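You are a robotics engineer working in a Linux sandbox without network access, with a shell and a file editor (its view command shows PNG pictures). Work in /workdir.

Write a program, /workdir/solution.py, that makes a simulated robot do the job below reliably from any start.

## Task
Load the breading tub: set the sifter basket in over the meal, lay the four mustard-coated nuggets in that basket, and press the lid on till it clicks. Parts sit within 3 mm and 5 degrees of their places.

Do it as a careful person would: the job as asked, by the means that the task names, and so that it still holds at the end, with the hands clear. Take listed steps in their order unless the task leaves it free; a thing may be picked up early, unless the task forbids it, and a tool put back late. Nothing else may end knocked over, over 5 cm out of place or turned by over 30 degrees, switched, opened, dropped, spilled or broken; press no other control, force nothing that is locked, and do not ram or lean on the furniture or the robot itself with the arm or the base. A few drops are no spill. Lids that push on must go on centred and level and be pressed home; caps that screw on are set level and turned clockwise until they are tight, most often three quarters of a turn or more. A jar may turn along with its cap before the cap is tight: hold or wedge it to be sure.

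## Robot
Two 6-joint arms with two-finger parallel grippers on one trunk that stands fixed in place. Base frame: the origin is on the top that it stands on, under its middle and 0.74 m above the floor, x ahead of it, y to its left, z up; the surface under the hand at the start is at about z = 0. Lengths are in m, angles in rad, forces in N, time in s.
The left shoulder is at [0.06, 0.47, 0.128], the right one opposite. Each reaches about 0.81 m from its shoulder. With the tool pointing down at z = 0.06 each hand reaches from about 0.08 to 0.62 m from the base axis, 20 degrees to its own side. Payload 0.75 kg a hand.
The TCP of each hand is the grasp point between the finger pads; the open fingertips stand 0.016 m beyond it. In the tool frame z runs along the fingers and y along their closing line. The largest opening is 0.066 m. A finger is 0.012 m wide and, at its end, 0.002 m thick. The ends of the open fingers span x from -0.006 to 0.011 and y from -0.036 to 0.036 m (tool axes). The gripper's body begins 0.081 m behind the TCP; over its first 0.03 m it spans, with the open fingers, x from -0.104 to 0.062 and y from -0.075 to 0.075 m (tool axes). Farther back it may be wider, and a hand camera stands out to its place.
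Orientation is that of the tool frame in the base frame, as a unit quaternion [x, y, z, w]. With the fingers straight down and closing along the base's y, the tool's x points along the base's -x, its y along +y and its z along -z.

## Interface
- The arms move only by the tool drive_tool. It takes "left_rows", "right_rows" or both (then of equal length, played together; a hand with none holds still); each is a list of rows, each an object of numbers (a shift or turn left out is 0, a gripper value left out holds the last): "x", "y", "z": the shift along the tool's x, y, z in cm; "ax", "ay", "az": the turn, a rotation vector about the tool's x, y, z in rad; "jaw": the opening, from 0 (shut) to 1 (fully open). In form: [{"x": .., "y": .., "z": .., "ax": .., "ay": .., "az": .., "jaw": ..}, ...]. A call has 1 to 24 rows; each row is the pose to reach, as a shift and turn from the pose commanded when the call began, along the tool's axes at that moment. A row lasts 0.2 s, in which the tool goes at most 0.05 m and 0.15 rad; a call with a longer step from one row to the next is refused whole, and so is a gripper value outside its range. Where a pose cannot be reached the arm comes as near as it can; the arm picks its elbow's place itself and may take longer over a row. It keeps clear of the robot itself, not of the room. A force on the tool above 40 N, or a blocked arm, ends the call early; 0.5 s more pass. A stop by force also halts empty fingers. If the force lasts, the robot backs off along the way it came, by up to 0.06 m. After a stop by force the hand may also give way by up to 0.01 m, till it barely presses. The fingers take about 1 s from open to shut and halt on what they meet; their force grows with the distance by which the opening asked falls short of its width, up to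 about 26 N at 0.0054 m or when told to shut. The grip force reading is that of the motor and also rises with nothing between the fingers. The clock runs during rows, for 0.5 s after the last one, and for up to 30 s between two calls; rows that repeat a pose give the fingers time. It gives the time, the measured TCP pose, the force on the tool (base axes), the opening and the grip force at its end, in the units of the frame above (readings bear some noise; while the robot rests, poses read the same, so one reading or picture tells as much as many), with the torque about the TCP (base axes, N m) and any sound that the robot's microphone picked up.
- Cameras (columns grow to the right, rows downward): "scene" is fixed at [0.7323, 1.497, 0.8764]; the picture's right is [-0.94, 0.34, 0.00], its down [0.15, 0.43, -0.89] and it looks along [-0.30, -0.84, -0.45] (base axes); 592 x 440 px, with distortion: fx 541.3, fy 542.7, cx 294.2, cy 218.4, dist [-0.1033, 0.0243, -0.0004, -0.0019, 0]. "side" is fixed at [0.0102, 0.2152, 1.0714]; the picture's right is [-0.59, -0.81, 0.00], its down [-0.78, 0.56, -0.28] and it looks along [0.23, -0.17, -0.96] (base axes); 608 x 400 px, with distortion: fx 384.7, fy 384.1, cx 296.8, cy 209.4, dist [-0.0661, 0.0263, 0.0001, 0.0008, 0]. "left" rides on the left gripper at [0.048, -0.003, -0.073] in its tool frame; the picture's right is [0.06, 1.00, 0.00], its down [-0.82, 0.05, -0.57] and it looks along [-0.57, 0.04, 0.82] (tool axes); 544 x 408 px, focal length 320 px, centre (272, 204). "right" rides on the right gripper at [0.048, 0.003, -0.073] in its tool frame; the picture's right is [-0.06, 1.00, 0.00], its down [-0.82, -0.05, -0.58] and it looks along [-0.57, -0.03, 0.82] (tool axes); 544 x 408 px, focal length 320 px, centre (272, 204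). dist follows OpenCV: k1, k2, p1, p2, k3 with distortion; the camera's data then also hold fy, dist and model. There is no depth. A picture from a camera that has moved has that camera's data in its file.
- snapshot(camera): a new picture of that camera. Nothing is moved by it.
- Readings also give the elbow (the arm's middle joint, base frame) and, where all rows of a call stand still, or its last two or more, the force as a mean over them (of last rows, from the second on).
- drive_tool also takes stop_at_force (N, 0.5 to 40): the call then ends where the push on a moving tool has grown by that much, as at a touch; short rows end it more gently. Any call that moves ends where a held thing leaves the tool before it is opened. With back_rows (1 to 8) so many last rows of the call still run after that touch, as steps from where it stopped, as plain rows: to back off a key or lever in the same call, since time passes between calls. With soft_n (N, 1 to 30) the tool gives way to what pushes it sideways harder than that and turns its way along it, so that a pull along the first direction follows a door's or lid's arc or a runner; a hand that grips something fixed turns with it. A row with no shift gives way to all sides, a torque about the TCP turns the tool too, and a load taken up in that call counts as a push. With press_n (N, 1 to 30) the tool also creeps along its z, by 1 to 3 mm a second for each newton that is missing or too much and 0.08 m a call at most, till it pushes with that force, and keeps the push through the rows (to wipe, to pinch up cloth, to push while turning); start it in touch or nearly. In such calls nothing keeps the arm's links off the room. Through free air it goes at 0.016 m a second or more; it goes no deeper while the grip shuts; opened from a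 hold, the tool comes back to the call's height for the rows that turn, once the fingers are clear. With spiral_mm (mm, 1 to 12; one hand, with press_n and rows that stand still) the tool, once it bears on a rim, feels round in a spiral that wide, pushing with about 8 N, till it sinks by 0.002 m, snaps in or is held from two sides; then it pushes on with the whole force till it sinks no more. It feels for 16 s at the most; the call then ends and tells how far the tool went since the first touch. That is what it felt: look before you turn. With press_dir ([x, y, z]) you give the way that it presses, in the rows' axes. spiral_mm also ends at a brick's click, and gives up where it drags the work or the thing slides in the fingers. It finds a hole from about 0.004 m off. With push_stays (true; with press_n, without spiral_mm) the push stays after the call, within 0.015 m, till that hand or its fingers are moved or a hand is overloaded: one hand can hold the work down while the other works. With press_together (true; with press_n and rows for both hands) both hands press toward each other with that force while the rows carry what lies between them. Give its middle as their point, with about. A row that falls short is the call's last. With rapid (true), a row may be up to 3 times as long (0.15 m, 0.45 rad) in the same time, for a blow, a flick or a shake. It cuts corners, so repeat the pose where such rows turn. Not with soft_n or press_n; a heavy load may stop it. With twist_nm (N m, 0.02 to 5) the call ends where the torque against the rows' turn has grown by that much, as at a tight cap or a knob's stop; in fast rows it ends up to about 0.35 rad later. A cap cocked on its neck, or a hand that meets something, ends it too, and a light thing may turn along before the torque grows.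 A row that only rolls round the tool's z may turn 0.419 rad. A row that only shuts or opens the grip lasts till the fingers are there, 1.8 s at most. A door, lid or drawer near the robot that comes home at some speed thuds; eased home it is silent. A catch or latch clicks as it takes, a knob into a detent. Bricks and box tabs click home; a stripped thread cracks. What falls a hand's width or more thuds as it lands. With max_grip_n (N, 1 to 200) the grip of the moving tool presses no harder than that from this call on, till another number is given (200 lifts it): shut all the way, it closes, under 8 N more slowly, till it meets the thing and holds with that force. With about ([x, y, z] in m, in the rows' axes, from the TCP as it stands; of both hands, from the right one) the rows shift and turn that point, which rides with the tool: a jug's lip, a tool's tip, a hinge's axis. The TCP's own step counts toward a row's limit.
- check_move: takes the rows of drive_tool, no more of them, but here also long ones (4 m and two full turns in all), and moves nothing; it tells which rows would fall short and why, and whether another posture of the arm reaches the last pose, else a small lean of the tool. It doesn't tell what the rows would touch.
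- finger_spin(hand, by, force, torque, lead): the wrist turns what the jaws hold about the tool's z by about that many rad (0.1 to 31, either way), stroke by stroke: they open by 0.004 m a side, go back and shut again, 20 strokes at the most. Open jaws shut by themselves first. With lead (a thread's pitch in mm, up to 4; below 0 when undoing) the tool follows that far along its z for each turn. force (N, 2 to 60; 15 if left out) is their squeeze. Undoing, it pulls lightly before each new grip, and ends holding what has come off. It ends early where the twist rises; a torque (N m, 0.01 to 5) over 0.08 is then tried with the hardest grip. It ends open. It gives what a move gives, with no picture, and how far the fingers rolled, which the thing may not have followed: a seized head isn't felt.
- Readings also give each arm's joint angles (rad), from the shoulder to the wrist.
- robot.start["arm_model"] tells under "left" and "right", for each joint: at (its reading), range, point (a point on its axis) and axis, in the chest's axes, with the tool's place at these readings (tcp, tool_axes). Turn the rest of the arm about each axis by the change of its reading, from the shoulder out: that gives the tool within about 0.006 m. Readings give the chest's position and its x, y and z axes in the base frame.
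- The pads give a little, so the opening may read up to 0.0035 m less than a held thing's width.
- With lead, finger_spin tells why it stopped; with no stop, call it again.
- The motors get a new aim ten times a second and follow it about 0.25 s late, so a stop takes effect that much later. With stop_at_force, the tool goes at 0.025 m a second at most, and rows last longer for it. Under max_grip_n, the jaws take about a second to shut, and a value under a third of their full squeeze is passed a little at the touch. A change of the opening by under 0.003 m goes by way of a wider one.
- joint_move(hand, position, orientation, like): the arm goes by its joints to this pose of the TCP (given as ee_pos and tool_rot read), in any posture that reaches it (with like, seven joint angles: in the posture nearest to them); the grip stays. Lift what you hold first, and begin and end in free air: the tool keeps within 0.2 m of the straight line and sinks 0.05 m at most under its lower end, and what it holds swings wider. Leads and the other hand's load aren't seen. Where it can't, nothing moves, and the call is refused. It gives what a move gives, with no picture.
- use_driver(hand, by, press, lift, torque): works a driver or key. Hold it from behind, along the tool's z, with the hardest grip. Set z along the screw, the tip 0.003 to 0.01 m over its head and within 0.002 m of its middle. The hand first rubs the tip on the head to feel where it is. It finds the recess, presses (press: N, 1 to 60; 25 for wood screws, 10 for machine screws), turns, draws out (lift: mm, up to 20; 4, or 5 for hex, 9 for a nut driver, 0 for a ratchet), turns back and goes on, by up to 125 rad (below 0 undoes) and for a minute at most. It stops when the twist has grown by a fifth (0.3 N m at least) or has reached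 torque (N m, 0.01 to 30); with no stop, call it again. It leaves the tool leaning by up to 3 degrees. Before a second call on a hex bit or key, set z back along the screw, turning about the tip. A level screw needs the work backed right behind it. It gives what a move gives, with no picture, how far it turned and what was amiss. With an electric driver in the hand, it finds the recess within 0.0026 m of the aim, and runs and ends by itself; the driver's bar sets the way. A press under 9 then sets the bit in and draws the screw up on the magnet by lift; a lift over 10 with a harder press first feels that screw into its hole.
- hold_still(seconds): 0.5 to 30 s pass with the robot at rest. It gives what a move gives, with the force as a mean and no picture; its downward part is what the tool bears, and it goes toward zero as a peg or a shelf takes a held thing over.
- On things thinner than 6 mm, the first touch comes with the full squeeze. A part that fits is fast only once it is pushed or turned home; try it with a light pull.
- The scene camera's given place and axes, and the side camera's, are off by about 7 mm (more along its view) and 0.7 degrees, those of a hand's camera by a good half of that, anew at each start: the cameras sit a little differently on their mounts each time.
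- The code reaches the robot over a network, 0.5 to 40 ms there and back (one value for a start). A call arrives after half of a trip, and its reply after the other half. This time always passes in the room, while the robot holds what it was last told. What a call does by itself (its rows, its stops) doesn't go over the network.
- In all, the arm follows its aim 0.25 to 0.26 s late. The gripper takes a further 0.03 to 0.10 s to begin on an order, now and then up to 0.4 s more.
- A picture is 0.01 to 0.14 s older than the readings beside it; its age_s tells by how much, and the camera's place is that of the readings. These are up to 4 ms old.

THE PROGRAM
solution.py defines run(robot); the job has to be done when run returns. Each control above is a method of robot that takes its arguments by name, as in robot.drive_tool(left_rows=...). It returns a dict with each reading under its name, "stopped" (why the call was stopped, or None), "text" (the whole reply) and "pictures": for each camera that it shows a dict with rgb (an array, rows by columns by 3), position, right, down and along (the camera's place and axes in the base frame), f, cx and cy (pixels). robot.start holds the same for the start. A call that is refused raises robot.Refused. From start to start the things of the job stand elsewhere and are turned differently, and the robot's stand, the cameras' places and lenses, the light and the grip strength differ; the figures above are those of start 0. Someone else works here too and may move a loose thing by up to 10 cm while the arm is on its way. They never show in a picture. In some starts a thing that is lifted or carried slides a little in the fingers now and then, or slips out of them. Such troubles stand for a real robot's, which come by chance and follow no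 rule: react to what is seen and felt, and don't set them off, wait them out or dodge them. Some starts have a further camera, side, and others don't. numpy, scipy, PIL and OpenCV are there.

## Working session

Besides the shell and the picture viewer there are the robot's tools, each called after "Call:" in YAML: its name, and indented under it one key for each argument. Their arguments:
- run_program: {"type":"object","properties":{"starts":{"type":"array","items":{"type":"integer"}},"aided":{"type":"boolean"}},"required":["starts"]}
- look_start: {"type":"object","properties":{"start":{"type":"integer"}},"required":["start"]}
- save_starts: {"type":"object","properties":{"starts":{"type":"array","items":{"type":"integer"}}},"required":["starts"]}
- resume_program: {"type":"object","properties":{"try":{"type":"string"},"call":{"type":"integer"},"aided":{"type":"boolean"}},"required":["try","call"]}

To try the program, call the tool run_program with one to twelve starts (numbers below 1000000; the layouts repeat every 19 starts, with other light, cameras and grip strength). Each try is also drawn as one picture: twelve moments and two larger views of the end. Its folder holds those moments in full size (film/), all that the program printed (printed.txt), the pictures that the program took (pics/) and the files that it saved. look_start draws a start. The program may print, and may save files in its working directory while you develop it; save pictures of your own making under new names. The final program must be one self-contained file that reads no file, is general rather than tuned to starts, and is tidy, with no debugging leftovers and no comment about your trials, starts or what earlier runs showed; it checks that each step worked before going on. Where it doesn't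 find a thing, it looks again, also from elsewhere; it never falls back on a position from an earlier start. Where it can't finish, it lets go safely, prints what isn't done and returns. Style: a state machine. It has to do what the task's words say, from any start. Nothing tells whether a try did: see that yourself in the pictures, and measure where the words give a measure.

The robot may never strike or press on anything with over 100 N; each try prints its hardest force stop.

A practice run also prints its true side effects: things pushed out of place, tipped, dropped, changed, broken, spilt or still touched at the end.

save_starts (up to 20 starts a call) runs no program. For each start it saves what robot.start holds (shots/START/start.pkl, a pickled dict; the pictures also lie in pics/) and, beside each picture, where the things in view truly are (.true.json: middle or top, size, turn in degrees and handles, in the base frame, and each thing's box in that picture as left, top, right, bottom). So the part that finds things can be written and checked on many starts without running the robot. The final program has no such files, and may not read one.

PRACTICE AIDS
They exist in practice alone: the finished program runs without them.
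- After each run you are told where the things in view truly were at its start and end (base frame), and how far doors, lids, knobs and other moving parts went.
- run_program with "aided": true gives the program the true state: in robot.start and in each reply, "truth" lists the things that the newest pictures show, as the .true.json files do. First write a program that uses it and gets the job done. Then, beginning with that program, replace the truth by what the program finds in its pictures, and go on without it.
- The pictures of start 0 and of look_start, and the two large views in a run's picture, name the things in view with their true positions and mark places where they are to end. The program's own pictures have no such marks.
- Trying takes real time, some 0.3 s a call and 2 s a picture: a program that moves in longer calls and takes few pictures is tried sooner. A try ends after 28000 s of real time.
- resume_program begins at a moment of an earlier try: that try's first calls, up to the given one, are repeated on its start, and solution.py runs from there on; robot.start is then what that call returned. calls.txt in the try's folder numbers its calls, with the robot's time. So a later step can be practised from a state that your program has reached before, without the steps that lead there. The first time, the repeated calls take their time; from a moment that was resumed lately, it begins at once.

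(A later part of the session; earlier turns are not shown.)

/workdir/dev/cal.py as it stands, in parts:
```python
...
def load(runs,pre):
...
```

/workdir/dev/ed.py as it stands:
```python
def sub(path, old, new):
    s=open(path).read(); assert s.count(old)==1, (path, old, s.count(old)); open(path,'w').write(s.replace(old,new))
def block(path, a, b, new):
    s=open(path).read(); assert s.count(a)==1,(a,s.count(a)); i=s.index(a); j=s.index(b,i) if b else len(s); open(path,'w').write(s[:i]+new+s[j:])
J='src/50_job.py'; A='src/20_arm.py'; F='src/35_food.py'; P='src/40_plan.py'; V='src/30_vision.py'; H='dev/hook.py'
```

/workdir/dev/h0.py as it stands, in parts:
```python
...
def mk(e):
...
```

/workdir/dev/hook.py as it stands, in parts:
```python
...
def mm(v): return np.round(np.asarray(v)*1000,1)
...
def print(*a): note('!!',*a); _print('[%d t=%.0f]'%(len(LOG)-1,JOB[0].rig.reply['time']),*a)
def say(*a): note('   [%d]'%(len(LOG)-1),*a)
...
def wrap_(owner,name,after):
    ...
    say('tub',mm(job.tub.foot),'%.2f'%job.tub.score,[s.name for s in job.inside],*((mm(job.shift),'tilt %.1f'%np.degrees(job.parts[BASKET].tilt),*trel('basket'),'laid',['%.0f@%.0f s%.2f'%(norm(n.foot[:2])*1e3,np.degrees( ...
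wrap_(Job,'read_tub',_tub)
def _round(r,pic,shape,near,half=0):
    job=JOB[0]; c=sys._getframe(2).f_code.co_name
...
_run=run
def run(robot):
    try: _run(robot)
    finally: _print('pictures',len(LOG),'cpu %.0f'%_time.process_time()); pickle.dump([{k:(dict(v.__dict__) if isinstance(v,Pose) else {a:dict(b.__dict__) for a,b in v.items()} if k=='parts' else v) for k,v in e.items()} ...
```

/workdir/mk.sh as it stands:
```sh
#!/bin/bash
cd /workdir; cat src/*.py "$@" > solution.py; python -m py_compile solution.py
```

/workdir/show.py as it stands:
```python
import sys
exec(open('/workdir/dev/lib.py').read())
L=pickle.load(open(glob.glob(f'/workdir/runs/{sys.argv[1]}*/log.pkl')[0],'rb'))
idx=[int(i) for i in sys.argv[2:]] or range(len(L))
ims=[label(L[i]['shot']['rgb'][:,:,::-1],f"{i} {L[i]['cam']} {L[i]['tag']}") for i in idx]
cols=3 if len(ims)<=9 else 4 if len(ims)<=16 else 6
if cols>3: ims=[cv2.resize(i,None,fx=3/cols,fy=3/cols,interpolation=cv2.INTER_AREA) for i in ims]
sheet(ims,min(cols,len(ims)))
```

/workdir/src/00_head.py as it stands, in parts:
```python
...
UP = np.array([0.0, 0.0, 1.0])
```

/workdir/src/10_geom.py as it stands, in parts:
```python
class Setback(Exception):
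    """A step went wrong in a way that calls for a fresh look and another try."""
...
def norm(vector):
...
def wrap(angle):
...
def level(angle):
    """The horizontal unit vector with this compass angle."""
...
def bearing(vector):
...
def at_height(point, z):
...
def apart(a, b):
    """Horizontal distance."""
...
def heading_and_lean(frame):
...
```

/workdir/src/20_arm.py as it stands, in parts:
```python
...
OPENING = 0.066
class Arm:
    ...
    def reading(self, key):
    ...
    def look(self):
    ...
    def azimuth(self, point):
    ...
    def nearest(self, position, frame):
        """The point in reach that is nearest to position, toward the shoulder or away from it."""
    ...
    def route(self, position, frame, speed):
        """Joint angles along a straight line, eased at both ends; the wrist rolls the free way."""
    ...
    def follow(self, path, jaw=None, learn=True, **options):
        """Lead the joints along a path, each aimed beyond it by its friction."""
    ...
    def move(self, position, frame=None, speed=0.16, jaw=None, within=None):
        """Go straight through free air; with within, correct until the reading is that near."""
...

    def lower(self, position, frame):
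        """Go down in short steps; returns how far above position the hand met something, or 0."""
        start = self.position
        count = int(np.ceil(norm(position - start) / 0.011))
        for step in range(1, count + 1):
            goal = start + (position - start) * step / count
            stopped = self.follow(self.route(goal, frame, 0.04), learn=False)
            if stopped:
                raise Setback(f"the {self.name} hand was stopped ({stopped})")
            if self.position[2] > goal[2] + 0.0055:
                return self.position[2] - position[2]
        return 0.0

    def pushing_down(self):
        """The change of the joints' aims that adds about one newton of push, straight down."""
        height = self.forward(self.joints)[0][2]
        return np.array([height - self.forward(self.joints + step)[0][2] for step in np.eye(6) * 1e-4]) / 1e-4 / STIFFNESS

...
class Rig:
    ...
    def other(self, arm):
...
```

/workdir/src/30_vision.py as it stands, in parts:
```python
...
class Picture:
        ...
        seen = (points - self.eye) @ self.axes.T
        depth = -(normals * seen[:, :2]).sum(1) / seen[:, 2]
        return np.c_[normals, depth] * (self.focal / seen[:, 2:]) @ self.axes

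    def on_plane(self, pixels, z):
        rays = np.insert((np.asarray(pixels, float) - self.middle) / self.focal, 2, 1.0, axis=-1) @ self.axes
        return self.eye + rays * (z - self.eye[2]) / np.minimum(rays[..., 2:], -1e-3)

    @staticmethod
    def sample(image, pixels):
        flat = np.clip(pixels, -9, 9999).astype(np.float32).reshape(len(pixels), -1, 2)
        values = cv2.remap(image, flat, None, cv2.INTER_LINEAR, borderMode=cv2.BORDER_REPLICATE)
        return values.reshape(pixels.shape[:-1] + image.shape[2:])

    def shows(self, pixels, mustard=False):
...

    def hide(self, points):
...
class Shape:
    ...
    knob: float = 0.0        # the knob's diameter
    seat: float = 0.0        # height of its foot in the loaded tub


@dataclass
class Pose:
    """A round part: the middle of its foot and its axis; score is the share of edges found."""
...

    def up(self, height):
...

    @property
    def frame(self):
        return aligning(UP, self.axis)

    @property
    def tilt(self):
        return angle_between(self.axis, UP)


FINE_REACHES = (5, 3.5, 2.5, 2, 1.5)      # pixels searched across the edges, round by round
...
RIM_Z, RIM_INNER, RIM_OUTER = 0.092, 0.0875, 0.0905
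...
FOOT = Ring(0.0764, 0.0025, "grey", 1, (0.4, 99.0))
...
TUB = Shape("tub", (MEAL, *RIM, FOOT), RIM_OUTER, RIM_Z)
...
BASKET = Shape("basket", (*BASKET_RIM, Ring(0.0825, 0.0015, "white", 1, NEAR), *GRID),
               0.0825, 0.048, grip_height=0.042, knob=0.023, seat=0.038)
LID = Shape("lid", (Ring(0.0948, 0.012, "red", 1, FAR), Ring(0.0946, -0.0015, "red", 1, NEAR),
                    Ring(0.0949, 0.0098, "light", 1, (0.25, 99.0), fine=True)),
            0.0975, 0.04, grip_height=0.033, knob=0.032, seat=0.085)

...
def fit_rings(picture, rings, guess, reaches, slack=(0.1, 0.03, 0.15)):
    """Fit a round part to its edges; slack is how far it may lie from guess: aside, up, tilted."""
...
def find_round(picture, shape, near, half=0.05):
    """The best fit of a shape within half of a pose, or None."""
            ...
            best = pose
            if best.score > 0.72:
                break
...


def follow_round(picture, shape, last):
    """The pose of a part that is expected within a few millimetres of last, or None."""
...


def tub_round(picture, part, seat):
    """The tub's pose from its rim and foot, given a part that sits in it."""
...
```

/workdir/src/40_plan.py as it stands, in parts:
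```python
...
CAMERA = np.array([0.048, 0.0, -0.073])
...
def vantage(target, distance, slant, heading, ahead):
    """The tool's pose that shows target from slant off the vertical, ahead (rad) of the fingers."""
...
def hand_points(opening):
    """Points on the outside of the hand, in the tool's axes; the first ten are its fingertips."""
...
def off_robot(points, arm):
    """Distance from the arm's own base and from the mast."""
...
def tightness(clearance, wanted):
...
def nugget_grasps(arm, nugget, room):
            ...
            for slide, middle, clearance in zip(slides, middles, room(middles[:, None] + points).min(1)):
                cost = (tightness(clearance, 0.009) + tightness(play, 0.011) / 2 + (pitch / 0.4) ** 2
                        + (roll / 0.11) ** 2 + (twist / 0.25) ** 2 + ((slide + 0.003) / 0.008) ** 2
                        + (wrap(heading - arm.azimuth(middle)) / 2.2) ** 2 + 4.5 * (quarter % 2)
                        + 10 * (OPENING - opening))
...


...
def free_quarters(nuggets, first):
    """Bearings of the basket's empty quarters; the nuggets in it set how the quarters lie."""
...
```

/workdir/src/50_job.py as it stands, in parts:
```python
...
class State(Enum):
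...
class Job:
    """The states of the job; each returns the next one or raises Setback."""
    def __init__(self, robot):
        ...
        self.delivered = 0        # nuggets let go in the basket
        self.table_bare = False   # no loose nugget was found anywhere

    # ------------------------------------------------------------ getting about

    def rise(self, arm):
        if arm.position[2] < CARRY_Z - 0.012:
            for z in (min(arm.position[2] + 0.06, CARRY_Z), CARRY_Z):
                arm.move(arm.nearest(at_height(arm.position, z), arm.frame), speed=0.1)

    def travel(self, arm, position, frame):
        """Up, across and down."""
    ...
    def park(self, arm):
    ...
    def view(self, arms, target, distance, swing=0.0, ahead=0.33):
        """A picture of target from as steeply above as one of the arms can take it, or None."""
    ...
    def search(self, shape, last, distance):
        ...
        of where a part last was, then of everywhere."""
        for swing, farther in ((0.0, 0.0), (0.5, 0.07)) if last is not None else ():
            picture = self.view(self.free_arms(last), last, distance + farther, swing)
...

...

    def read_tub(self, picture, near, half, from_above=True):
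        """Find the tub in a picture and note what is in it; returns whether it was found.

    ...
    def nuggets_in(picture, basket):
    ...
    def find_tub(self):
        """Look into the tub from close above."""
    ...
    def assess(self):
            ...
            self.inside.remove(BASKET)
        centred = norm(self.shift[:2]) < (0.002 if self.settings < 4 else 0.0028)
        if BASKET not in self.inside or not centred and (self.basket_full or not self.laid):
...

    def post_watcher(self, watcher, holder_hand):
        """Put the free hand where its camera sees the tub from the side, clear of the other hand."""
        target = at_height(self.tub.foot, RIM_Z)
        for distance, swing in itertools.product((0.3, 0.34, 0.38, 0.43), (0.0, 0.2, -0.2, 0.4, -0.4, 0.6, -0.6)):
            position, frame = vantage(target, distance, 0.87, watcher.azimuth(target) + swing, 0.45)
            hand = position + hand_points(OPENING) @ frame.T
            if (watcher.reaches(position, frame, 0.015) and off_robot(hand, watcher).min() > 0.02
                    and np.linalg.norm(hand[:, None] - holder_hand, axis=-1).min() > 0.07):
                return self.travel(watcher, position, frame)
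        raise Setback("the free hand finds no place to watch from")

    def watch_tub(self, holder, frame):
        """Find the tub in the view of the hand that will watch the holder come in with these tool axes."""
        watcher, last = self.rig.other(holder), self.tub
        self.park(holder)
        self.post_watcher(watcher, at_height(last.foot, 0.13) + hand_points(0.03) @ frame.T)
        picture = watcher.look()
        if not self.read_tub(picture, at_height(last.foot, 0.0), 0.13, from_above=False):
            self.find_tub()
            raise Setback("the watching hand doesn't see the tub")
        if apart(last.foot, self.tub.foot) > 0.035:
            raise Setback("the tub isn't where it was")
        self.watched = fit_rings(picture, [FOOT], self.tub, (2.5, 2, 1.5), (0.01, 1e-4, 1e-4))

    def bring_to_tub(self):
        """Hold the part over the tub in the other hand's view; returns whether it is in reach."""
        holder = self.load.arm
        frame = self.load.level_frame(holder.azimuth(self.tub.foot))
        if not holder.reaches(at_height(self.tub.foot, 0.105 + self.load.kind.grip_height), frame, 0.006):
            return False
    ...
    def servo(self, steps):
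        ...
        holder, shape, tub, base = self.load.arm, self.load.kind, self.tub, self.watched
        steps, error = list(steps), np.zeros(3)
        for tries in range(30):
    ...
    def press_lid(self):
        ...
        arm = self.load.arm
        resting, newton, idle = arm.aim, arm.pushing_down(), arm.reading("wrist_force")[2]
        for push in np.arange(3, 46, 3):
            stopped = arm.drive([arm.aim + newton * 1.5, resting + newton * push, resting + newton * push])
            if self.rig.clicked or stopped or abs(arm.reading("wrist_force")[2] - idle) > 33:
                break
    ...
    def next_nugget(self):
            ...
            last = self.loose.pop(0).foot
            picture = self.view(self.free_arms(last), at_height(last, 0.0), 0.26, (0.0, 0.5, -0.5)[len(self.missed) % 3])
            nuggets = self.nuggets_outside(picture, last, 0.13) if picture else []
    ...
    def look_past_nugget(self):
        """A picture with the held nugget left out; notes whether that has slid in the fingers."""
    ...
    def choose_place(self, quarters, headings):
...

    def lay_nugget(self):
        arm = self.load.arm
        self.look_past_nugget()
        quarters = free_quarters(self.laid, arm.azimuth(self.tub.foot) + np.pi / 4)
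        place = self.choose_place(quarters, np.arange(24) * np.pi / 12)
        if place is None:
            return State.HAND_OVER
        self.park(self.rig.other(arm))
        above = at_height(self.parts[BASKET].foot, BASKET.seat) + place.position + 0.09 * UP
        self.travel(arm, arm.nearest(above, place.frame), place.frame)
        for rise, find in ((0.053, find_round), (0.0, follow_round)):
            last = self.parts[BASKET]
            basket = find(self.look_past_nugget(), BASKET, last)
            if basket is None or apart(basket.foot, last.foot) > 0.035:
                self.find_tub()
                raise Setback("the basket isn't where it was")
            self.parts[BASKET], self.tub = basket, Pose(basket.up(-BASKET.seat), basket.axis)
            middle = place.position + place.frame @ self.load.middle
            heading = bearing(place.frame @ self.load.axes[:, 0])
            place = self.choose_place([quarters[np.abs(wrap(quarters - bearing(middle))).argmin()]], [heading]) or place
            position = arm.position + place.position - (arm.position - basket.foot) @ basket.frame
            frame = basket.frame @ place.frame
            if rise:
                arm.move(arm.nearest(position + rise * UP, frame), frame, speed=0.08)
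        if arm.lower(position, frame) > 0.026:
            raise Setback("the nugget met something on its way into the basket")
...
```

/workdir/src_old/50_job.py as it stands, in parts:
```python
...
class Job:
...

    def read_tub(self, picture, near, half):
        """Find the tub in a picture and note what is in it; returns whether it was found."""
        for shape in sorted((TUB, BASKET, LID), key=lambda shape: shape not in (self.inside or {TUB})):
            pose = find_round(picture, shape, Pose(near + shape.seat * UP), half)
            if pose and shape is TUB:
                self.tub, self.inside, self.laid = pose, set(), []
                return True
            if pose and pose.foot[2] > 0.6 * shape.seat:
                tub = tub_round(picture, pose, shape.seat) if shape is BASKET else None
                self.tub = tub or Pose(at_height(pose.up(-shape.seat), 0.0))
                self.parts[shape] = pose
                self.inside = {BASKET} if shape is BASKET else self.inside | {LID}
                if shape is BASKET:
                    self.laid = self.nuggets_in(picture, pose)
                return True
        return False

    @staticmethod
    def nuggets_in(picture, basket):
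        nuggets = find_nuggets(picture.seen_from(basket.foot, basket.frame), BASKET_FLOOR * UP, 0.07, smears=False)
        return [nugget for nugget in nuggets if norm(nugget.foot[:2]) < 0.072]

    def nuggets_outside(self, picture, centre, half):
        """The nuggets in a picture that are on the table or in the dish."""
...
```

```bash
cd /workdir && python - <<'E'
exec(open('dev/ed.py').read())
sub(V,'''    seat: float = 0.0        # height of its foot in the loaded tub
''','''    seat: float = 0.0        # height of its foot in the loaded tub
    sure: float = 0.72       # a score that only a right fit reaches
''')
sub(V,"knob=0.032, seat=0.085)","knob=0.032, seat=0.085, sure=0.92)")
sub(V,"if best.score > 0.72:","if best.score > shape.sure:")
E
cat > dev/h3.py <<'E'
import sys; __name__='x'
exec(open('/workdir/dev/h0.py').read())
rng=np.random.default_rng(0); OUT={}
for run in ('016_start40','016_start43','016_start45','016_start47','016_start72','016_start50','013_start41'):
    L=pickle.load(open(f'/workdir/runs/{run}/log.pkl','rb'))
    for i,e in enumerate(L):
        if not('look_past' in e['tag'] and 'look_past' in L[i-1]['tag'] and 'look_past' in L[i-2]['tag']): continue
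        p=mk(e); last=Pose(**e['parts']['basket']); line='%s %3d'%(run,i)
        for reaches,slack in ((FINE_REACHES,(0.1,0.03,0.15)),(FINE_REACHES,(0.003,0.0003,0.003)),((9,*FINE_REACHES),(0.003,0.0003,0.003))):
            q=fit_rings(p,BASKET.rings,last,reaches,slack)
            line+=' | %s s%.2f n%3d'%(np.round((q.foot-last.foot)*1e3,1),q.score,q.count)
        bad=[fit_rings(p,BASKET.rings,Pose(last.foot+level(a)*d,last.axis),reaches,slack) for a in np.arange(6)*1.05 for d in (0.025,0.05)]
        b=max((b for b in bad if b.count>=25),key=lambda b:b.score,default=Pose(0))
        print(line,'moved s%.2f n%d'%(b.score,b.count),flush=True)
    del L
E
python dev/h3.py
```

```text
016_start40  31 | [ 0.  -1.9 -2.2] s0.33 n 78 | [ 0.2 -1.6  0. ] s0.22 n 51 | [ 3.9 -0.1  0.4] s0.63 n148 moved s0.20 n49
016_start40  39 | [3.7 2.7 0.4] s0.42 n 82 | [2.4 1.4 0.1] s0.42 n 82 | [3.7 2.3 0.3] s0.42 n 79 moved s0.26 n48
016_start40  43 | [2.9 0.8 1.2] s0.65 n206 | [ 2.6 -0.7  0.3] s0.45 n146 | [3.  0.2 1.1] s0.57 n183 moved s0.25 n79
016_start40  56 | [2.8 0.9 1.4] s0.60 n195 | [2.8 0.8 0.1] s0.41 n134 | [3.2 1.  1. ] s0.61 n201 moved s0.26 n73
016_start40  68 | [ 0.7  1.3 -1.5] s0.43 n127 | [1.5 1.1 0.1] s0.43 n128 | [3.  0.8 0.9] s0.66 n196 moved s0.22 n69
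016_start43  36 | [ 1.  -0.3  0.4] s0.74 n186 | [ 1.  -0.3  0.4] s0.74 n186 | [ 1.  -0.3  0.4] s0.74 n186 moved s0.25 n47
016_start43  44 | [-0.  -0.4  0.3] s0.80 n134 | [ 0.1 -0.5  0.2] s0.80 n133 | [ 0.1 -0.5  0.2] s0.81 n135 moved s0.19 n32
016_start43  56 | [ 2.8  6.2 -2.1] s0.46 n 53 | [1.  0.3 0.2] s0.54 n 55 | [1.  0.3 0.2] s0.54 n 55 moved s0.21 n28
016_start43  60 | [ 3.1  5.7 -2.7] s0.43 n 49 | [ 1.  -0.1  0.1] s0.57 n 61 | [ 1.  -0.1  0.1] s0.57 n 61 moved s0.21 n33
016_start43  64 | [ 2.6  7.3 -3.6] s0.51 n 58 | [ 0.8 -0.   0. ] s0.63 n 67 | [ 0.8 -0.   0. ] s0.63 n 67 moved s0.16 n25
016_start43  68 | [ 2.4  6.  -3.2] s0.45 n 52 | [ 0.8 -0.2 -0.1] s0.59 n 61 | [ 0.8 -0.2 -0.1] s0.58 n 60 moved s0.18 n25
016_start43  72 | [ 1.   0.1 -0.3] s0.61 n 61 | [ 0.8 -0.3  0. ] s0.61 n 61 | [ 0.8 -0.3  0. ] s0.61 n 61 moved s0.26 n44
016_start43  82 | [ 0.4 -0.3  0.2] s0.58 n 83 | [ 0.5 -0.4  0.2] s0.58 n 83 | [ 0.5 -0.4  0.2] s0.58 n 83 moved s0.20 n28
016_start45  55 | [-1.2  0.9 -0.1] s0.75 n219 | [-1.2  0.9 -0.1] s0.75 n219 | [-1.2  0.9 -0.1] s0.75 n219 moved s0.17 n44
016_start45  63 | [-0.7  0.8 -0.3] s0.68 n216 | [-0.8  0.8 -0.1] s0.69 n219 | [-0.8  0.8 -0.1] s0.69 n219 moved s0.18 n52
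016_start45 114 | [-1.1  0.3 -0.1] s0.68 n 71 | [-1.2  0.4 -0.1] s0.68 n 71 | [-1.2  0.4 -0.1] s0.68 n 71 moved s0.25 n31
016_start47  36 | [-0.4  0.3 -0.1] s0.76 n208 | [-0.5  0.4 -0.1] s0.74 n204 | [-0.5  0.4 -0.1] s0.74 n204 moved s0.20 n52
016_start47  48 | [-1.1 -0.4 -0.5] s0.75 n174 | [-1.2 -0.2 -0.3] s0.74 n171 | [-1.2 -0.2 -0.3] s0.74 n171 moved s0.23 n25
016_start47  56 | [-0.5  0.   0.4] s0.75 n227 | [-0.5  0.1  0.3] s0.75 n226 | [-0.6  0.1  0.3] s0.75 n226 moved s0.22 n59
016_start47  64 | [-0.7  0.   0.3] s0.70 n197 | [-0.7 -0.1  0.1] s0.70 n196 | [-0.7 -0.1  0.1] s0.70 n196 moved s0.27 n63
016_start72  40 | [-1.   1.1  0.1] s0.69 n142 | [-1.1  1.1  0.1] s0.70 n144 | [-1.1  1.1  0.1] s0.70 n144 moved s0.19 n39
016_start72  48 | [-0.5  0.8  0.6] s0.66 n141 | [-0.6  0.7  0.3] s0.63 n135 | [-0.6  0.7  0.3] s0.63 n134 moved s0.19 n51
016_start72  62 | [-1.   0.7  0.7] s0.76 n247 | [-1.   0.8  0.5] s0.74 n239 | [-1.   0.8  0.5] s0.74 n239 moved s0.22 n58
016_start72  71 | [-0.9  1.4  0.3] s0.68 n189 | [-0.9  1.4  0.3] s0.67 n186 | [-0.9  1.4  0.3] s0.67 n186 moved s0.22 n65
016_start50  29 | [1.3 0.6 1.1] s0.61 n131 | [1.1 1.  0.3] s0.60 n130 | [1.1 1.  0.3] s0.59 n128 moved s0.19 n40
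016_start50  37 | [1.8 0.1 0.6] s0.65 n110 | [1.9 0.3 0.3] s0.67 n112 | [1.9 0.3 0.3] s0.67 n112 moved s0.14 n26
016_start50  45 | [ 2.9 -2.5 -5.9] s0.25 n 42 | [3.1 0.  0.2] s0.64 n101 | [3.1 0.  0.2] s0.64 n101 moved s0.18 n36
016_start50  53 | [2.8 0.3 1.4] s0.71 n200 | [2.8 0.2 0.8] s0.63 n178 | [2.8 0.2 0.8] s0.63 n178 moved s0.20 n43
013_start41  40 | [-1.7 -0.1  1.2] s0.85 n137 | [-1.2  0.1  0.3] s0.79 n128 | [-1.2  0.1  0.3] s0.79 n128 moved s0.21 n28
013_start41  41 | [-0.1  0.2 -0.1] s0.81 n130 | [-0.2  0.2 -0.1] s0.84 n136 | [-0.2  0.2 -0.1] s0.84 n136 moved s0.24 n27
013_start41  48 | [-1.5 -0.2  1.1] s0.72 n128 | [-1.3 -0.1  0.7] s0.68 n122 | [-1.3 -0.1  0.7] s0.67 n121 moved s0.21 n38
013_start41  49 | [-0.4 -0.1 -0.6] s0.64 n107 | [-0.5 -0.3 -0.3] s0.66 n110 | [-0.5 -0.3 -0.3] s0.66 n111 moved s0.20 n42
013_start41  56 | [-1.8  0.1  0.9] s0.62 n195 | [-1.7  0.   0.5] s0.64 n201 | [-1.7  0.   0.5] s0.64 n201 moved s0.20 n49
013_start41  57 | [-0.3 -0.2 -0.3] s0.62 n200 | [-0.2 -0.2 -0.2] s0.60 n195 | [-0.2 -0.2 -0.2] s0.60 n195 moved s0.21 n59
013_start41  64 | [-0.6  1.  -0.4] s0.56 n186 | [-2.  -0.1  0.4] s0.70 n233 | [-2.  -0.1  0.4] s0.70 n232 moved s0.19 n54
013_start41  65 | [-1.3 -1.2 -0.2] s0.67 n235 | [-1.2 -1.4 -0.1] s0.67 n236 | [-1.2 -1.4 -0.1] s0.67 n235 moved s0.21 n77
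```

```bash
cd /workdir && python show.py 016_start40 46 47 48 50 51 52; grep -A14 '\[49\]' runs/016_start40/trace.txt | cut -c1-170 | head -16; grep -B5 -A12 "isn't where" runs/016_start47/trace.txt | cut -c1-170; grep -h "short [1-9]" runs/016*/trace.txt; grep -h "grip right\|grip left" runs/016*/trace.txt | awk '{printf "%s ",$4}'
```

```text
   [49] tub [ 302.4 -120.9    1. ] 0.94 ['basket'] [ 2.1 -2.5 -2.1] tilt 3.5 true [ 2. -2. 38.] 0 laid ['48@108 s1.01', '46@14 s0.93']
TAKE_NUGGET t=258 cpu 45
   [50] nuggets_outside ['[ 389.5 -314. ] 30 s1.29', '[ 212.5 -326. ] 90 s0.72']
   [50] dish [ 338.  -347.5] -3 s0.59
   [51] nuggets_outside ['[ 393.5 -318. ] 30 s1.21']
   [51] refit [ 341.  -350.5] -5 s0.76
   [51] grasp right [ 393.2 -318.1   25.5] head 30 lean [-0.  0.] open 66 clear 9.3 cost 0.0
   [52] close_in ['[ 394.5 -318. ] 30 s1.39']
   [53] close_in ['[ 398.5 -323. ] 30 s1.29']
   [53] lower right short 0.0 miss [ 0.4 -0.2  0.4] [1.3 0.  2.5]
   [53] grip right 34.2 9.9
LAY_NUGGET t=284 cpu 49
   [54] look_past_nugget ['[ 2. -1.] -3 s0.89']
   [54] place [-43.3 -13.   27.4] head 45 lean [-0.  0.] open 45 clear 4.8 cost 2.0
   [55] look_past_nugget ['[ 3. -1.] -3 s0.99']
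   [26] nuggets_outside ['[ 366.5 -385. ] -175 s1.56', '[ 494.5 -287. ] 130 s1.40']
   [26] refit [ 356.  -308.5] 0 s0.63
   [26] grasp right [ 366.4 -384.2   26.6] head 95 lean [-0.8  9.7] open 66 clear 7.5 cost 7.5
   [27] close_in ['[ 362.5 -383. ] -175 s1.36']
   [28] close_in []
!! TAKE_NUGGET: the nugget isn't where it was
RECOVER t=108 cpu 18
ASSESS t=116 cpu 19
   [29] tub [304.3 -33.6   0.6] 0.64 ['basket'] [-0.3 -0.  -1.9] tilt 1.0 true [ 0. -1. 38.] 0 laid []
TAKE_NUGGET t=120 cpu 19
   [30] nuggets_outside ['[ 497.5 -287. ] 120 s1.58', '[ 266.5 -185. ] 30 s1.46', '[ 404.5 -330.5] -180 s1.43']
   [30] dish [ 359.  -311.5] -2 s0.55
   [31] nuggets_outside ['[ 496.5 -282. ] 125 s1.90']
   [31] refit [ 354.5 -307. ] -2 s0.42
   [31] grasp right [ 500.7 -288.    20.5] head 125 lean [-0.  0.] open 48 clear 6.9 cost 2.3
   [32] close_in ['[ 495.5 -283. ] 125 s1.20']
   [33] close_in ['[ 496.5 -282. ] 125 s1.17']
   [33] lower right short 0.0 miss [0.9 0.1 1.9] [ 0.6 -0.5  2.2]
   [32] lower left short 15.5 miss [ 1.9 -3.  15.5] [-3.4  4.1 -0.2]
22.3 33.9 33.3 34.2 58.9 34.3 20.9 31.5 20.4 20.8 34.7 33.7 58.5 33.7 34.1 31.7 21.5 20.9 21.2 59.7 33.6 34.9 33.7 59.1 33.6 22.8 35.0 59.4 33.8 33.9 33.2 31.7 20.9 34.1 33.7 33.5 36.7 31.5 22.9 20.6 30.5 28.5 59.3 33.9 33.5 33.9 
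```

View /workdir/tmp/a.png

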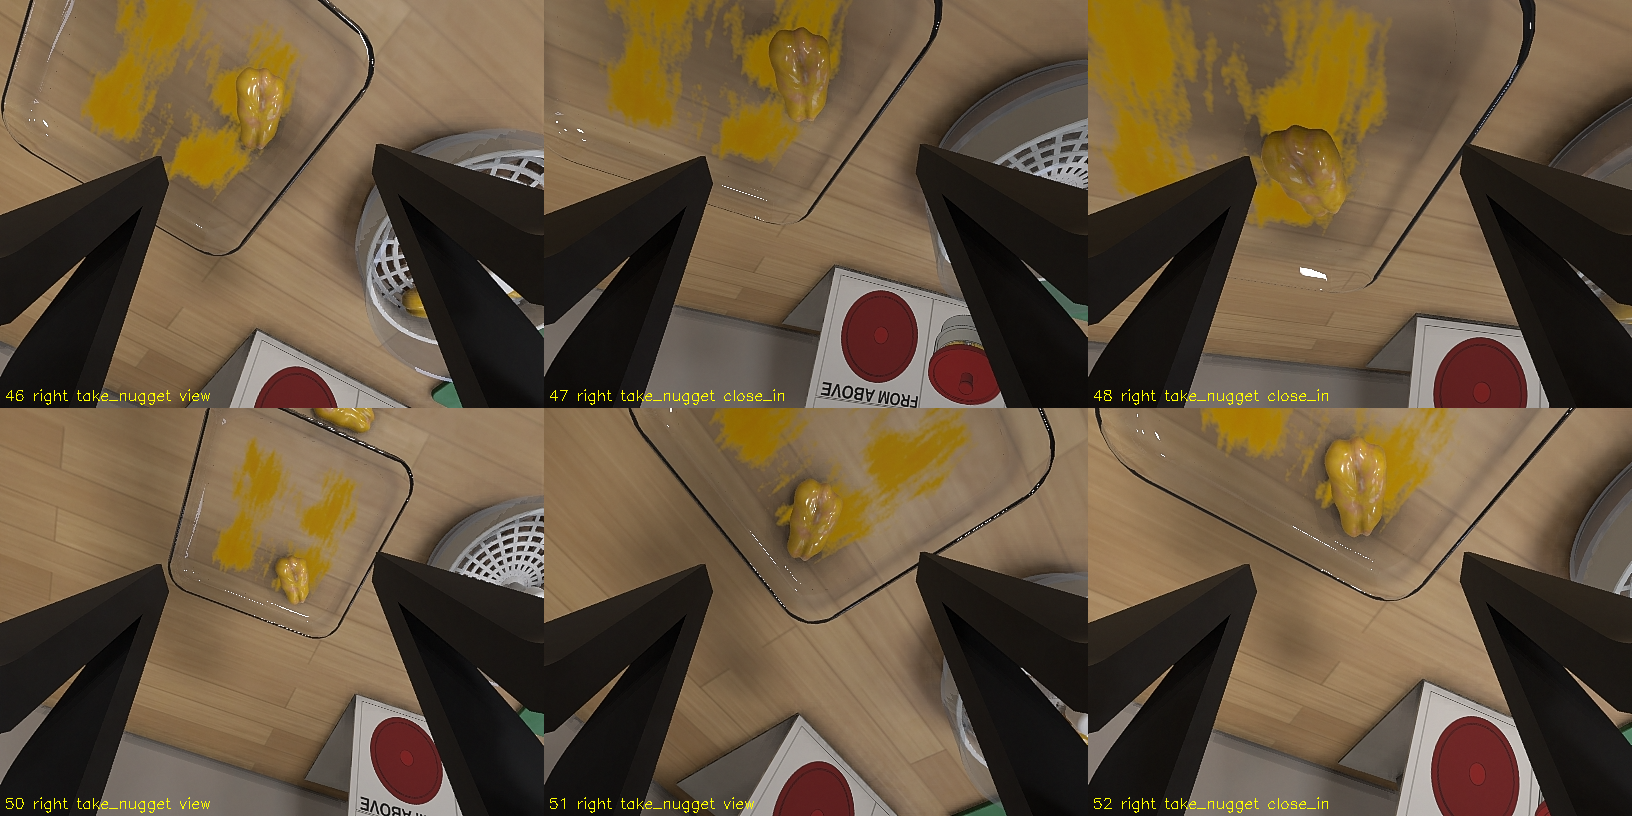

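```bash
cd /workdir && python - <<'E'
exec(open('dev/ed.py').read())
block(V,"def follow_round(","def tub_round(",'''def follow_round(picture, shape, expected):
    """The pose of a part that may hardly show but is expected within a few millimetres, or None."""
    fits = [fit_rings(picture, shape.rings, Pose(expected.foot + offset, expected.axis), (9, *FINE_REACHES),
                      (0.003, 0.0003, 0.003)) for offset in (0.0, *(0.003 * level(a) for a in range(6)))]
    best = max(fits, key=lambda pose: pose.count)
    return best if best.score > 0.36 and best.count > 30 else None


''')
block(A,"    def lower(","    def pushing_down(",'''    def lower(self, position, frame):
        """Go down in short steps; returns how far above position the hand met something, or 0."""
        start, pushes = self.position, []
        count = int(np.ceil(norm(position - start) / 0.0085))
        for step in range(1, count + 1):
            goal = start + (position - start) * step / count
            stopped = self.follow(self.route(goal, frame, 0.04), learn=False)
            if stopped:
                raise Setback(f"the {self.name} hand was stopped ({stopped})")
            pushes.append(self.push)
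            if self.position[2] > goal[2] + 0.0055 or pushes[-1] > pushes[0] + 10:
                return max(self.position[2] - position[2], 0.0)
        return 0.0

''')
sub(A,'''    @property
    def mount(self):''','''    @property
    def push(self):
        """The upward force on the tool."""
        return float(self.reading("wrist_force")[2])

    @property
    def mount(self):''')
sub(J,'arm.pushing_down(), arm.reading("wrist_force")[2]','arm.pushing_down(), arm.push')
sub(J,'abs(arm.reading("wrist_force")[2] - idle)','abs(arm.push - idle)')
block(J,"    def read_tub(","    @staticmethod\n    def nuggets_in",'''    def read_tub(self, picture, near, half):
        """Find the tub in a picture from above and note what is in it; returns whether it was found."""
        for shape in sorted((TUB, BASKET, LID), key=lambda shape: shape not in (self.inside or {TUB})):
            pose = find_round(picture, shape, Pose(near + shape.seat * UP), half)
            if pose is None or pose.foot[2] < 0.6 * shape.seat and shape is not TUB:
                continue
            self.tub = Pose(pose.up(-shape.seat), pose.axis)
            if shape is TUB:
                self.inside, self.laid = set(), []
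                return True
            self.parts[shape] = pose
            self.inside = {BASKET} if shape is BASKET else self.inside | {LID}
            if abs(self.tub.foot[2]) > 0.025 or pose.tilt > 0.15:
                self.tub = Pose(at_height(self.tub.foot, 0.0))
            elif shape is BASKET:
                self.tub = tub_round(picture, pose, shape.seat) or self.tub
                self.shift = (pose.foot - self.tub.up(shape.seat)) @ self.tub.frame
                nuggets = self.nuggets_in(picture, pose)
                self.laid = self.laid if self.load and len(nuggets) < len(self.laid) else nuggets
            return True
        return False

''')
block(J,"    def post_watcher(","    def bring_to_tub(",'''    def post_watcher(self, watcher, holder_hand):
        """Put the free hand where its camera sees the tub from the side, clear of the other hand."""
        target = at_height(self.tub.foot, RIM_Z)
        swings = sorted(np.arange(-3, 4) * 0.2, key=lambda swing: abs(swing - self.swing))
        for distance, swing in itertools.product((0.3, 0.34, 0.38, 0.43), swings):
            position, frame = vantage(target, distance, 0.87, watcher.azimuth(target) + swing, 0.45)
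            hand = position + hand_points(OPENING) @ frame.T
            if (watcher.reaches(position, frame, 0.015) and off_robot(hand, watcher).min() > 0.02
                    and np.linalg.norm(hand[:, None] - holder_hand, axis=-1).min() > 0.07):
                return self.travel(watcher, position, frame)
        raise Setback("the free hand finds no place to watch from")

    def watch_tub(self, holder, frame):
        """Find the tub in the view of the hand that will watch the holder come in with these tool axes.

        From the side the clear tub is hard to place, so a basket in it stands for it."""
        watcher, last = self.rig.other(holder), at_height(self.tub.foot, 0.0)
        shape, shift = (BASKET, at_height(self.shift, 0.0)) if BASKET in self.inside else (TUB, 0.0)
        self.park(holder)
        self.post_watcher(watcher, last + 0.13 * UP + hand_points(0.03) @ frame.T)
        picture = watcher.look()
        pose = find_round(picture, shape, Pose(last + shape.seat * UP), 0.06)
        if pose is None or pose.score < 0.6 or pose.tilt > 0.2 or apart(last, pose.foot) > 0.04:
            self.find_tub()
            raise Setback("the watching hand doesn't see the tub where it was")
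        self.tub = Pose(pose.foot - pose.frame @ (shape.seat * UP + shift), pose.axis)
        self.watched = fit_rings(picture, [FOOT], self.tub, (2.5, 2, 1.5), (0.01, 1e-4, 1e-4))

''')
sub(J,"steps, error = list(steps), np.zeros(3)","steps, error = list(steps), tub.foot[2] * UP")
sub(J,'''        self.table_bare = False   # no loose nugget was found anywhere
''','''        self.table_bare = False   # no loose nugget was found anywhere
        self.setbacks = Counter() # by the state in which they came
        self.state = State.GET_READY

    @property
    def swing(self):
        """How far round to look from: each setback in a state makes it look from another side."""
        return (0.0, 0.4, -0.4)[self.setbacks[self.state] % 3]
''')
sub(J,"(0.0, 0.5, -0.5)[len(self.missed) % 3])","self.swing)")
sub(J,"for swing, farther in ((0.0, 0.0), (0.5, 0.07)) if","for swing, farther in ((self.swing, 0.0), (0.5 - self.swing, 0.07)) if")
block(J,"    def lay_nugget(","        if arm.lower(position, frame) > 0.026:",'''    def lay_nugget(self):
        arm = self.load.arm
        self.look_past_nugget()
        quarters = free_quarters(self.laid, arm.azimuth(self.tub.foot) + np.pi / 4)
        place = self.choose_place(quarters, np.arange(24) * np.pi / 12)
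        if place is None:
            return State.HAND_OVER
        self.park(self.rig.other(arm))
        expected = self.parts[BASKET]
        self.travel(arm, arm.nearest(at_height(expected.foot, BASKET.seat) + overlook(place), place.frame), place.frame)
        for rise, find in ((0.053, find_round), (0.0, follow_round)):
            basket = find(self.look_past_nugget(), BASKET, expected)
            if basket is None or apart(basket.foot, expected.foot) > 0.035:
                self.find_tub()
                raise Setback("the basket isn't where it was")
            self.parts[BASKET], self.tub = basket, Pose(basket.up(-BASKET.seat), basket.axis)
            middle = place.position + place.frame @ self.load.middle
            heading = bearing(place.frame @ self.load.axes[:, 0])
            place = self.choose_place([quarters[np.abs(wrap(quarters - bearing(middle))).argmin()]], [heading]) or place
            foot = arm.position + (basket.foot - arm.position) @ basket.frame   # the tilt seen is the hand's own
            position, frame = foot + place.position, basket.frame @ place.frame
            if rise:
                arm.move(arm.nearest(position + rise * UP, frame), frame, speed=0.08)
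                expected = Pose(arm.position + basket.frame @ (foot - arm.position), basket.axis)
''')
open(P,'a').write('''

def overlook(place):
    """A point high over a place in the basket, drawn back till the basket's middle is in the camera's view."""
    above = place.position + 0.09 * UP
    eye, sight = above + place.frame @ CAMERA, place.frame @ [-0.2, 0.0, 1.0]
    ahead = level(heading_and_lean(place.frame)[0])
    return above - max((eye - sight * eye[2] / sight[2]) @ ahead, 0.0) * ahead
''')
block(J,"def run(robot):",None,'''def run(robot):
    job, visits = Job(robot), Counter()
    while job.state is not State.END:
        visits[job.state] += 1
        if visits[job.state] > (60 if job.state in (State.ASSESS, State.RECOVER) else 24):
            job.state = State.GIVE_UP
        try:
            job.state = getattr(job, job.state.name.lower())()
        except Setback as setback:
            print(f"{job.state.name}: {setback}")
            job.setbacks[job.state] += 1
            job.state = State.END if job.state in (State.GIVE_UP, State.WITHDRAW) else State.RECOVER
''')
sub(P,"cost = (tightness(clearance, 0.009) + tightness(play, 0.011) / 2","cost = (tightness(clearance, 0.011 if quarter % 2 else 0.009) + tightness(play, 0.011) / 2")
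sub(P,"+ 4.5 * (quarter % 2)","+ 4 * (quarter % 2)")
sub(J,"centred = norm(self.shift[:2]) < (0.002 if self.settings < 4 else 0.0028)","centred = norm(self.shift[:2]) < 0.002 + 0.0002 * (self.settings - 1 + self.basket_full)")
sub(H,"wrap_(Job,'read_tub',_tub)","wrap_(Job,'read_tub',_tub)\nwrap_(Job,'watch_tub',lambda r,job,*a: say('watched',mm(job.tub.foot),'tilt %.1f'%np.degrees(job.tub.tilt),job.watched.count))")
E
./mk.sh dev/hook.py
```

```text
(no output)
```

Call:
run_program:
  starts: [45,55,56,57,61,65]
  aided: true

```text
start 45: the program ran to its end; ended at 602 s after 418 calls; force stops 0; side effects: none; picture: runs/017_start45/film.png
truly, at the start (base frame, m): breading tub middle [0.351, 0.019, 0.046], turned -80.0 degrees; sifter basket middle [0.336, 0.231, 0.032], turned 177.0 degrees; mustard-coated catfish nugget middle [0.348, -0.208, 0.016], turned 32.0 degrees; mustard-coated catfish nugget middle [0.15, -0.121, 0.011], turned 46.0 degrees; mustard-coated catfish nugget middle [0.236, -0.319, 0.011], turned -175.0 degrees; mustard-coated catfish nugget middle [0.49, -0.232, 0.011], turned -180.0 degrees; breading tub lid middle [0.315, 0.483, 0.028], turned -111.0 degrees; square glass dish middle [0.355, -0.255, 0.014], turned -90.0 degrees; breading tub leaflet middle [0.601, 0.097, 0.133], turned -97.0 degrees; green drying board middle [0.342, 0.359, 0.004], turned -92.0 degrees
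truly, at the end (base frame, m): breading tub middle [0.352, 0.019, 0.046], turned -80.0 degrees; sifter basket middle [0.352, 0.018, 0.062], turned 162.0 degrees; mustard-coated catfish nugget middle [0.37, -0.021, 0.053], turned -15.0 degrees; mustard-coated catfish nugget middle [0.392, 0.034, 0.053], turned 64.0 degrees; mustard-coated catfish nugget middle [0.335, 0.059, 0.053], turned 171.0 degrees; mustard-coated catfish nugget middle [0.309, 0.003, 0.053], turned 151.0 degrees; breading tub lid middle [0.352, 0.019, 0.104], turned -172.0 degrees; green drying board middle [0.342, 0.359, 0.004], turned -92.0 degrees; square glass dish middle [0.355, -0.255, 0.014], turned -90.0 degrees; breading tub leaflet middle [0.601, 0.097, 0.133], turned -97.0 degrees
[6 t=41] SET_BASKET: the left hand was stopped (stopped in row 3 (left hand): the held thing left the tool; the commanded pose is now the measured one)
[36 t=169] TAKE_NUGGET: the nugget isn't where it was
[49 t=278] TAKE_NUGGET: the fingers met something on their way round the nugget
pictures 94 cpu 103

start 55: the program ran to its end; ended at 407 s after 296 calls; force stops 0; side effects: none; picture: runs/017_start55/film.png
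truly, at the start (base frame, m): breading tub middle [0.257, -0.1, 0.046], turned 12.0 degrees; sifter basket middle [0.318, 0.125, 0.032], turned 8.0 degrees; mustard-coated catfish nugget middle [0.405, -0.382, 0.016], turned 84.0 degrees; mustard-coated catfish nugget middle [0.469, -0.473, 0.011], turned 157.0 degrees; mustard-coated catfish nugget middle [0.301, -0.347, 0.016], turned 95.0 degrees; mustard-coated catfish nugget middle [0.485, -0.382, 0.011], turned 90.0 degrees; breading tub lid middle [0.301, 0.398, 0.028], turned 93.0 degrees; square glass dish middle [0.353, -0.365, 0.014], turned -91.0 degrees; green drying board middle [0.336, 0.267, 0.004], turned -80.0 degrees; breading tub leaflet middle [0.612, -0.042, 0.133], turned -95.0 degrees
truly, at the end (base frame, m): breading tub middle [0.256, -0.102, 0.046], turned 10.0 degrees; sifter basket middle [0.255, -0.104, 0.062], turned -6.0 degrees; mustard-coated catfish nugget middle [0.251, -0.061, 0.053], turned 145.0 degrees; mustard-coated catfish nugget middle [0.212, -0.107, 0.053], turned 133.0 degrees; mustard-coated catfish nugget middle [0.302, -0.099, 0.053], turned -128.0 degrees; breading tub lid middle [0.256, -0.102, 0.104], turned 45.0 degrees; square glass dish middle [0.353, -0.365, 0.014], turned -91.0 degrees; green drying board middle [0.336, 0.267, 0.004], turned -80.0 degrees
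pictures 69 cpu 57

start 56: the program ran to its end; ended at 445 s after 324 calls; force stops 0; side effects: none; picture: runs/017_start56/film.png
truly, at the start (base frame, m): breading tub middle [0.313, -0.029, 0.046], turned 4.0 degrees; sifter basket middle [0.304, 0.235, 0.032], turned -93.0 degrees; mustard-coated catfish nugget middle [0.177, -0.283, 0.011], turned -177.0 degrees; mustard-coated catfish nugget middle [0.181, -0.15, 0.011], turned 170.0 degrees; mustard-coated catfish nugget middle [0.367, -0.233, 0.016], turned 0.0 degrees; mustard-coated catfish nugget middle [0.443, -0.295, 0.011], turned 34.0 degrees; breading tub lid middle [0.348, 0.53, 0.027], turned -39.0 degrees; square glass dish middle [0.305, -0.255, 0.014], turned -90.0 degrees; breading tub leaflet middle [0.555, 0.015, 0.133], turned -87.0 degrees; green drying board middle [0.309, 0.339, 0.004], turned -93.0 degrees
truly, at the end (base frame, m): breading tub middle [0.314, -0.029, 0.046], turned 4.0 degrees; sifter basket middle [0.314, -0.03, 0.062], turned -107.0 degrees; mustard-coated catfish nugget middle [0.299, 0.012, 0.053], turned 165.0 degrees; mustard-coated catfish nugget middle [0.327, -0.072, 0.053], turned 155.0 degrees; mustard-coated catfish nugget middle [0.354, -0.016, 0.053], turned 59.0 degrees; mustard-coated catfish nugget middle [0.273, -0.043, 0.053], turned 149.0 degrees; breading tub lid middle [0.314, -0.029, 0.104], turned -108.0 degrees; green drying board middle [0.309, 0.339, 0.004], turned -93.0 degrees; square glass dish middle [0.305, -0.255, 0.014], turned -90.0 degrees
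[38 t=208] TAKE_NUGGET: the nugget isn't where it was
pictures 77 cpu 69

start 57: the program ran to its end; ended at 368 s after 268 calls; force stops 0; side effects: none; picture: runs/017_start57/film.png
truly, at the start (base frame, m): breading tub middle [0.305, -0.096, 0.046], turned -123.0 degrees; sifter basket middle [0.321, 0.143, 0.032], turned 89.0 degrees; mustard-coated catfish nugget middle [0.331, -0.294, 0.016], turned 100.0 degrees; mustard-coated catfish nugget middle [0.178, -0.312, 0.011], turned -85.0 degrees; mustard-coated catfish nugget middle [0.43, -0.318, 0.016], turned -147.0 degrees; mustard-coated catfish nugget middle [0.323, -0.421, 0.016], turned -59.0 degrees; breading tub lid middle [0.302, 0.38, 0.028], turned -88.0 degrees; square glass dish middle [0.355, -0.355, 0.014], turned -90.0 degrees; green drying board middle [0.355, 0.258, 0.004], turned -88.0 degrees; breading tub leaflet middle [0.602, -0.127, 0.133], turned -96.0 degrees
truly, at the end (base frame, m): breading tub middle [0.305, -0.097, 0.046], turned -123.0 degrees; sifter basket middle [0.305, -0.098, 0.062], turned 77.0 degrees; mustard-coated catfish nugget middle [0.26, -0.103, 0.053], turned 147.0 degrees; mustard-coated catfish nugget middle [0.311, -0.14, 0.053], turned -35.0 degrees; mustard-coated catfish nugget middle [0.302, -0.059, 0.053], turned -118.0 degrees; mustard-coated catfish nugget middle [0.351, -0.093, 0.053], turned -37.0 degrees; breading tub lid middle [0.305, -0.097, 0.104], turned -127.0 degrees; square glass dish middle [0.356, -0.355, 0.014], turned -90.0 degrees; green drying board middle [0.355, 0.258, 0.004], turned -88.0 degrees; breading tub leaflet middle [0.602, -0.127, 0.133], turned -96.0 degrees
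pictures 61 cpu 58

start 61: the program ran to its end; ended at 494 s after 337 calls; force stops 0; side effects: none; picture: runs/017_start61/film.png
truly, at the start (base frame, m): breading tub middle [0.208, -0.096, 0.046], turned -154.0 degrees; sifter basket middle [0.317, 0.171, 0.032], turned 25.0 degrees; mustard-coated catfish nugget middle [0.346, -0.402, 0.016], turned -102.0 degrees; mustard-coated catfish nugget middle [0.49, -0.365, 0.011], turned 126.0 degrees; mustard-coated catfish nugget middle [0.458, -0.096, 0.011], turned 3.0 degrees; mustard-coated catfish nugget middle [0.221, -0.297, 0.011], turned -73.0 degrees; breading tub lid middle [0.419, 0.457, 0.027], turned 30.0 degrees; square glass dish middle [0.355, -0.355, 0.014], turned -90.0 degrees; green drying board middle [0.369, 0.284, 0.004], turned -94.0 degrees; breading tub leaflet middle [0.617, -0.083, 0.133], turned -89.0 degrees
truly, at the end (base frame, m): breading tub middle [0.208, -0.094, 0.046], turned -153.0 degrees; sifter basket middle [0.209, -0.095, 0.062], turned -4.0 degrees; mustard-coated catfish nugget middle [0.249, -0.08, 0.053], turned -26.0 degrees; mustard-coated catfish nugget middle [0.169, -0.112, 0.053], turned 150.0 degrees; mustard-coated catfish nugget middle [0.216, -0.136, 0.053], turned -28.0 degrees; mustard-coated catfish nugget middle [0.2, -0.047, 0.053], turned -17.0 degrees; breading tub lid middle [0.208, -0.094, 0.104], turned -46.0 degrees; square glass dish middle [0.355, -0.355, 0.014], turned -90.0 degrees; green drying board middle [0.369, 0.284, 0.004], turned -94.0 degrees; breading tub leaflet middle [0.617, -0.083, 0.133], turned -89.0 degrees
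[6 t=32] TAKE_BASKET: the fingers met the basket's knob
pictures 80 cpu 93

start 65: the program ran to its end; ended at 402 s after 278 calls; force stops 0; side effects: none; picture: runs/017_start65/film.png
truly, at the start (base frame, m): breading tub middle [0.275, -0.061, 0.046], turned -8.0 degrees; sifter basket middle [0.232, 0.19, 0.032], turned -17.0 degrees; mustard-coated catfish nugget middle [0.12, -0.236, 0.011], turned 75.0 degrees; mustard-coated catfish nugget middle [0.359, -0.248, 0.016], turned -92.0 degrees; mustard-coated catfish nugget middle [0.442, -0.329, 0.011], turned 14.0 degrees; mustard-coated catfish nugget middle [0.334, -0.471, 0.011], turned -72.0 degrees; breading tub lid middle [0.33, 0.469, 0.028], turned -170.0 degrees; square glass dish middle [0.305, -0.305, 0.014], turned -90.0 degrees; breading tub leaflet middle [0.558, -0.047, 0.133], turned -89.0 degrees; green drying board middle [0.319, 0.318, 0.004], turned -85.0 degrees
truly, at the end (base frame, m): breading tub middle [0.274, -0.057, 0.046], turned -10.0 degrees; sifter basket middle [0.273, -0.058, 0.062], turned -34.0 degrees; mustard-coated catfish nugget middle [0.282, -0.1, 0.053], turned -16.0 degrees; mustard-coated catfish nugget middle [0.316, -0.049, 0.053], turned 62.0 degrees; mustard-coated catfish nugget middle [0.233, -0.066, 0.053], turned -33.0 degrees; mustard-coated catfish nugget middle [0.264, -0.015, 0.053], turned 55.0 degrees; breading tub lid middle [0.274, -0.057, 0.104], turned 118.0 degrees; green drying board middle [0.319, 0.318, 0.004], turned -85.0 degrees; square glass dish middle [0.305, -0.305, 0.014], turned -90.0 degrees; breading tub leaflet middle [0.558, -0.047, 0.133], turned -89.0 degrees
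pictures 65 cpu 64
```

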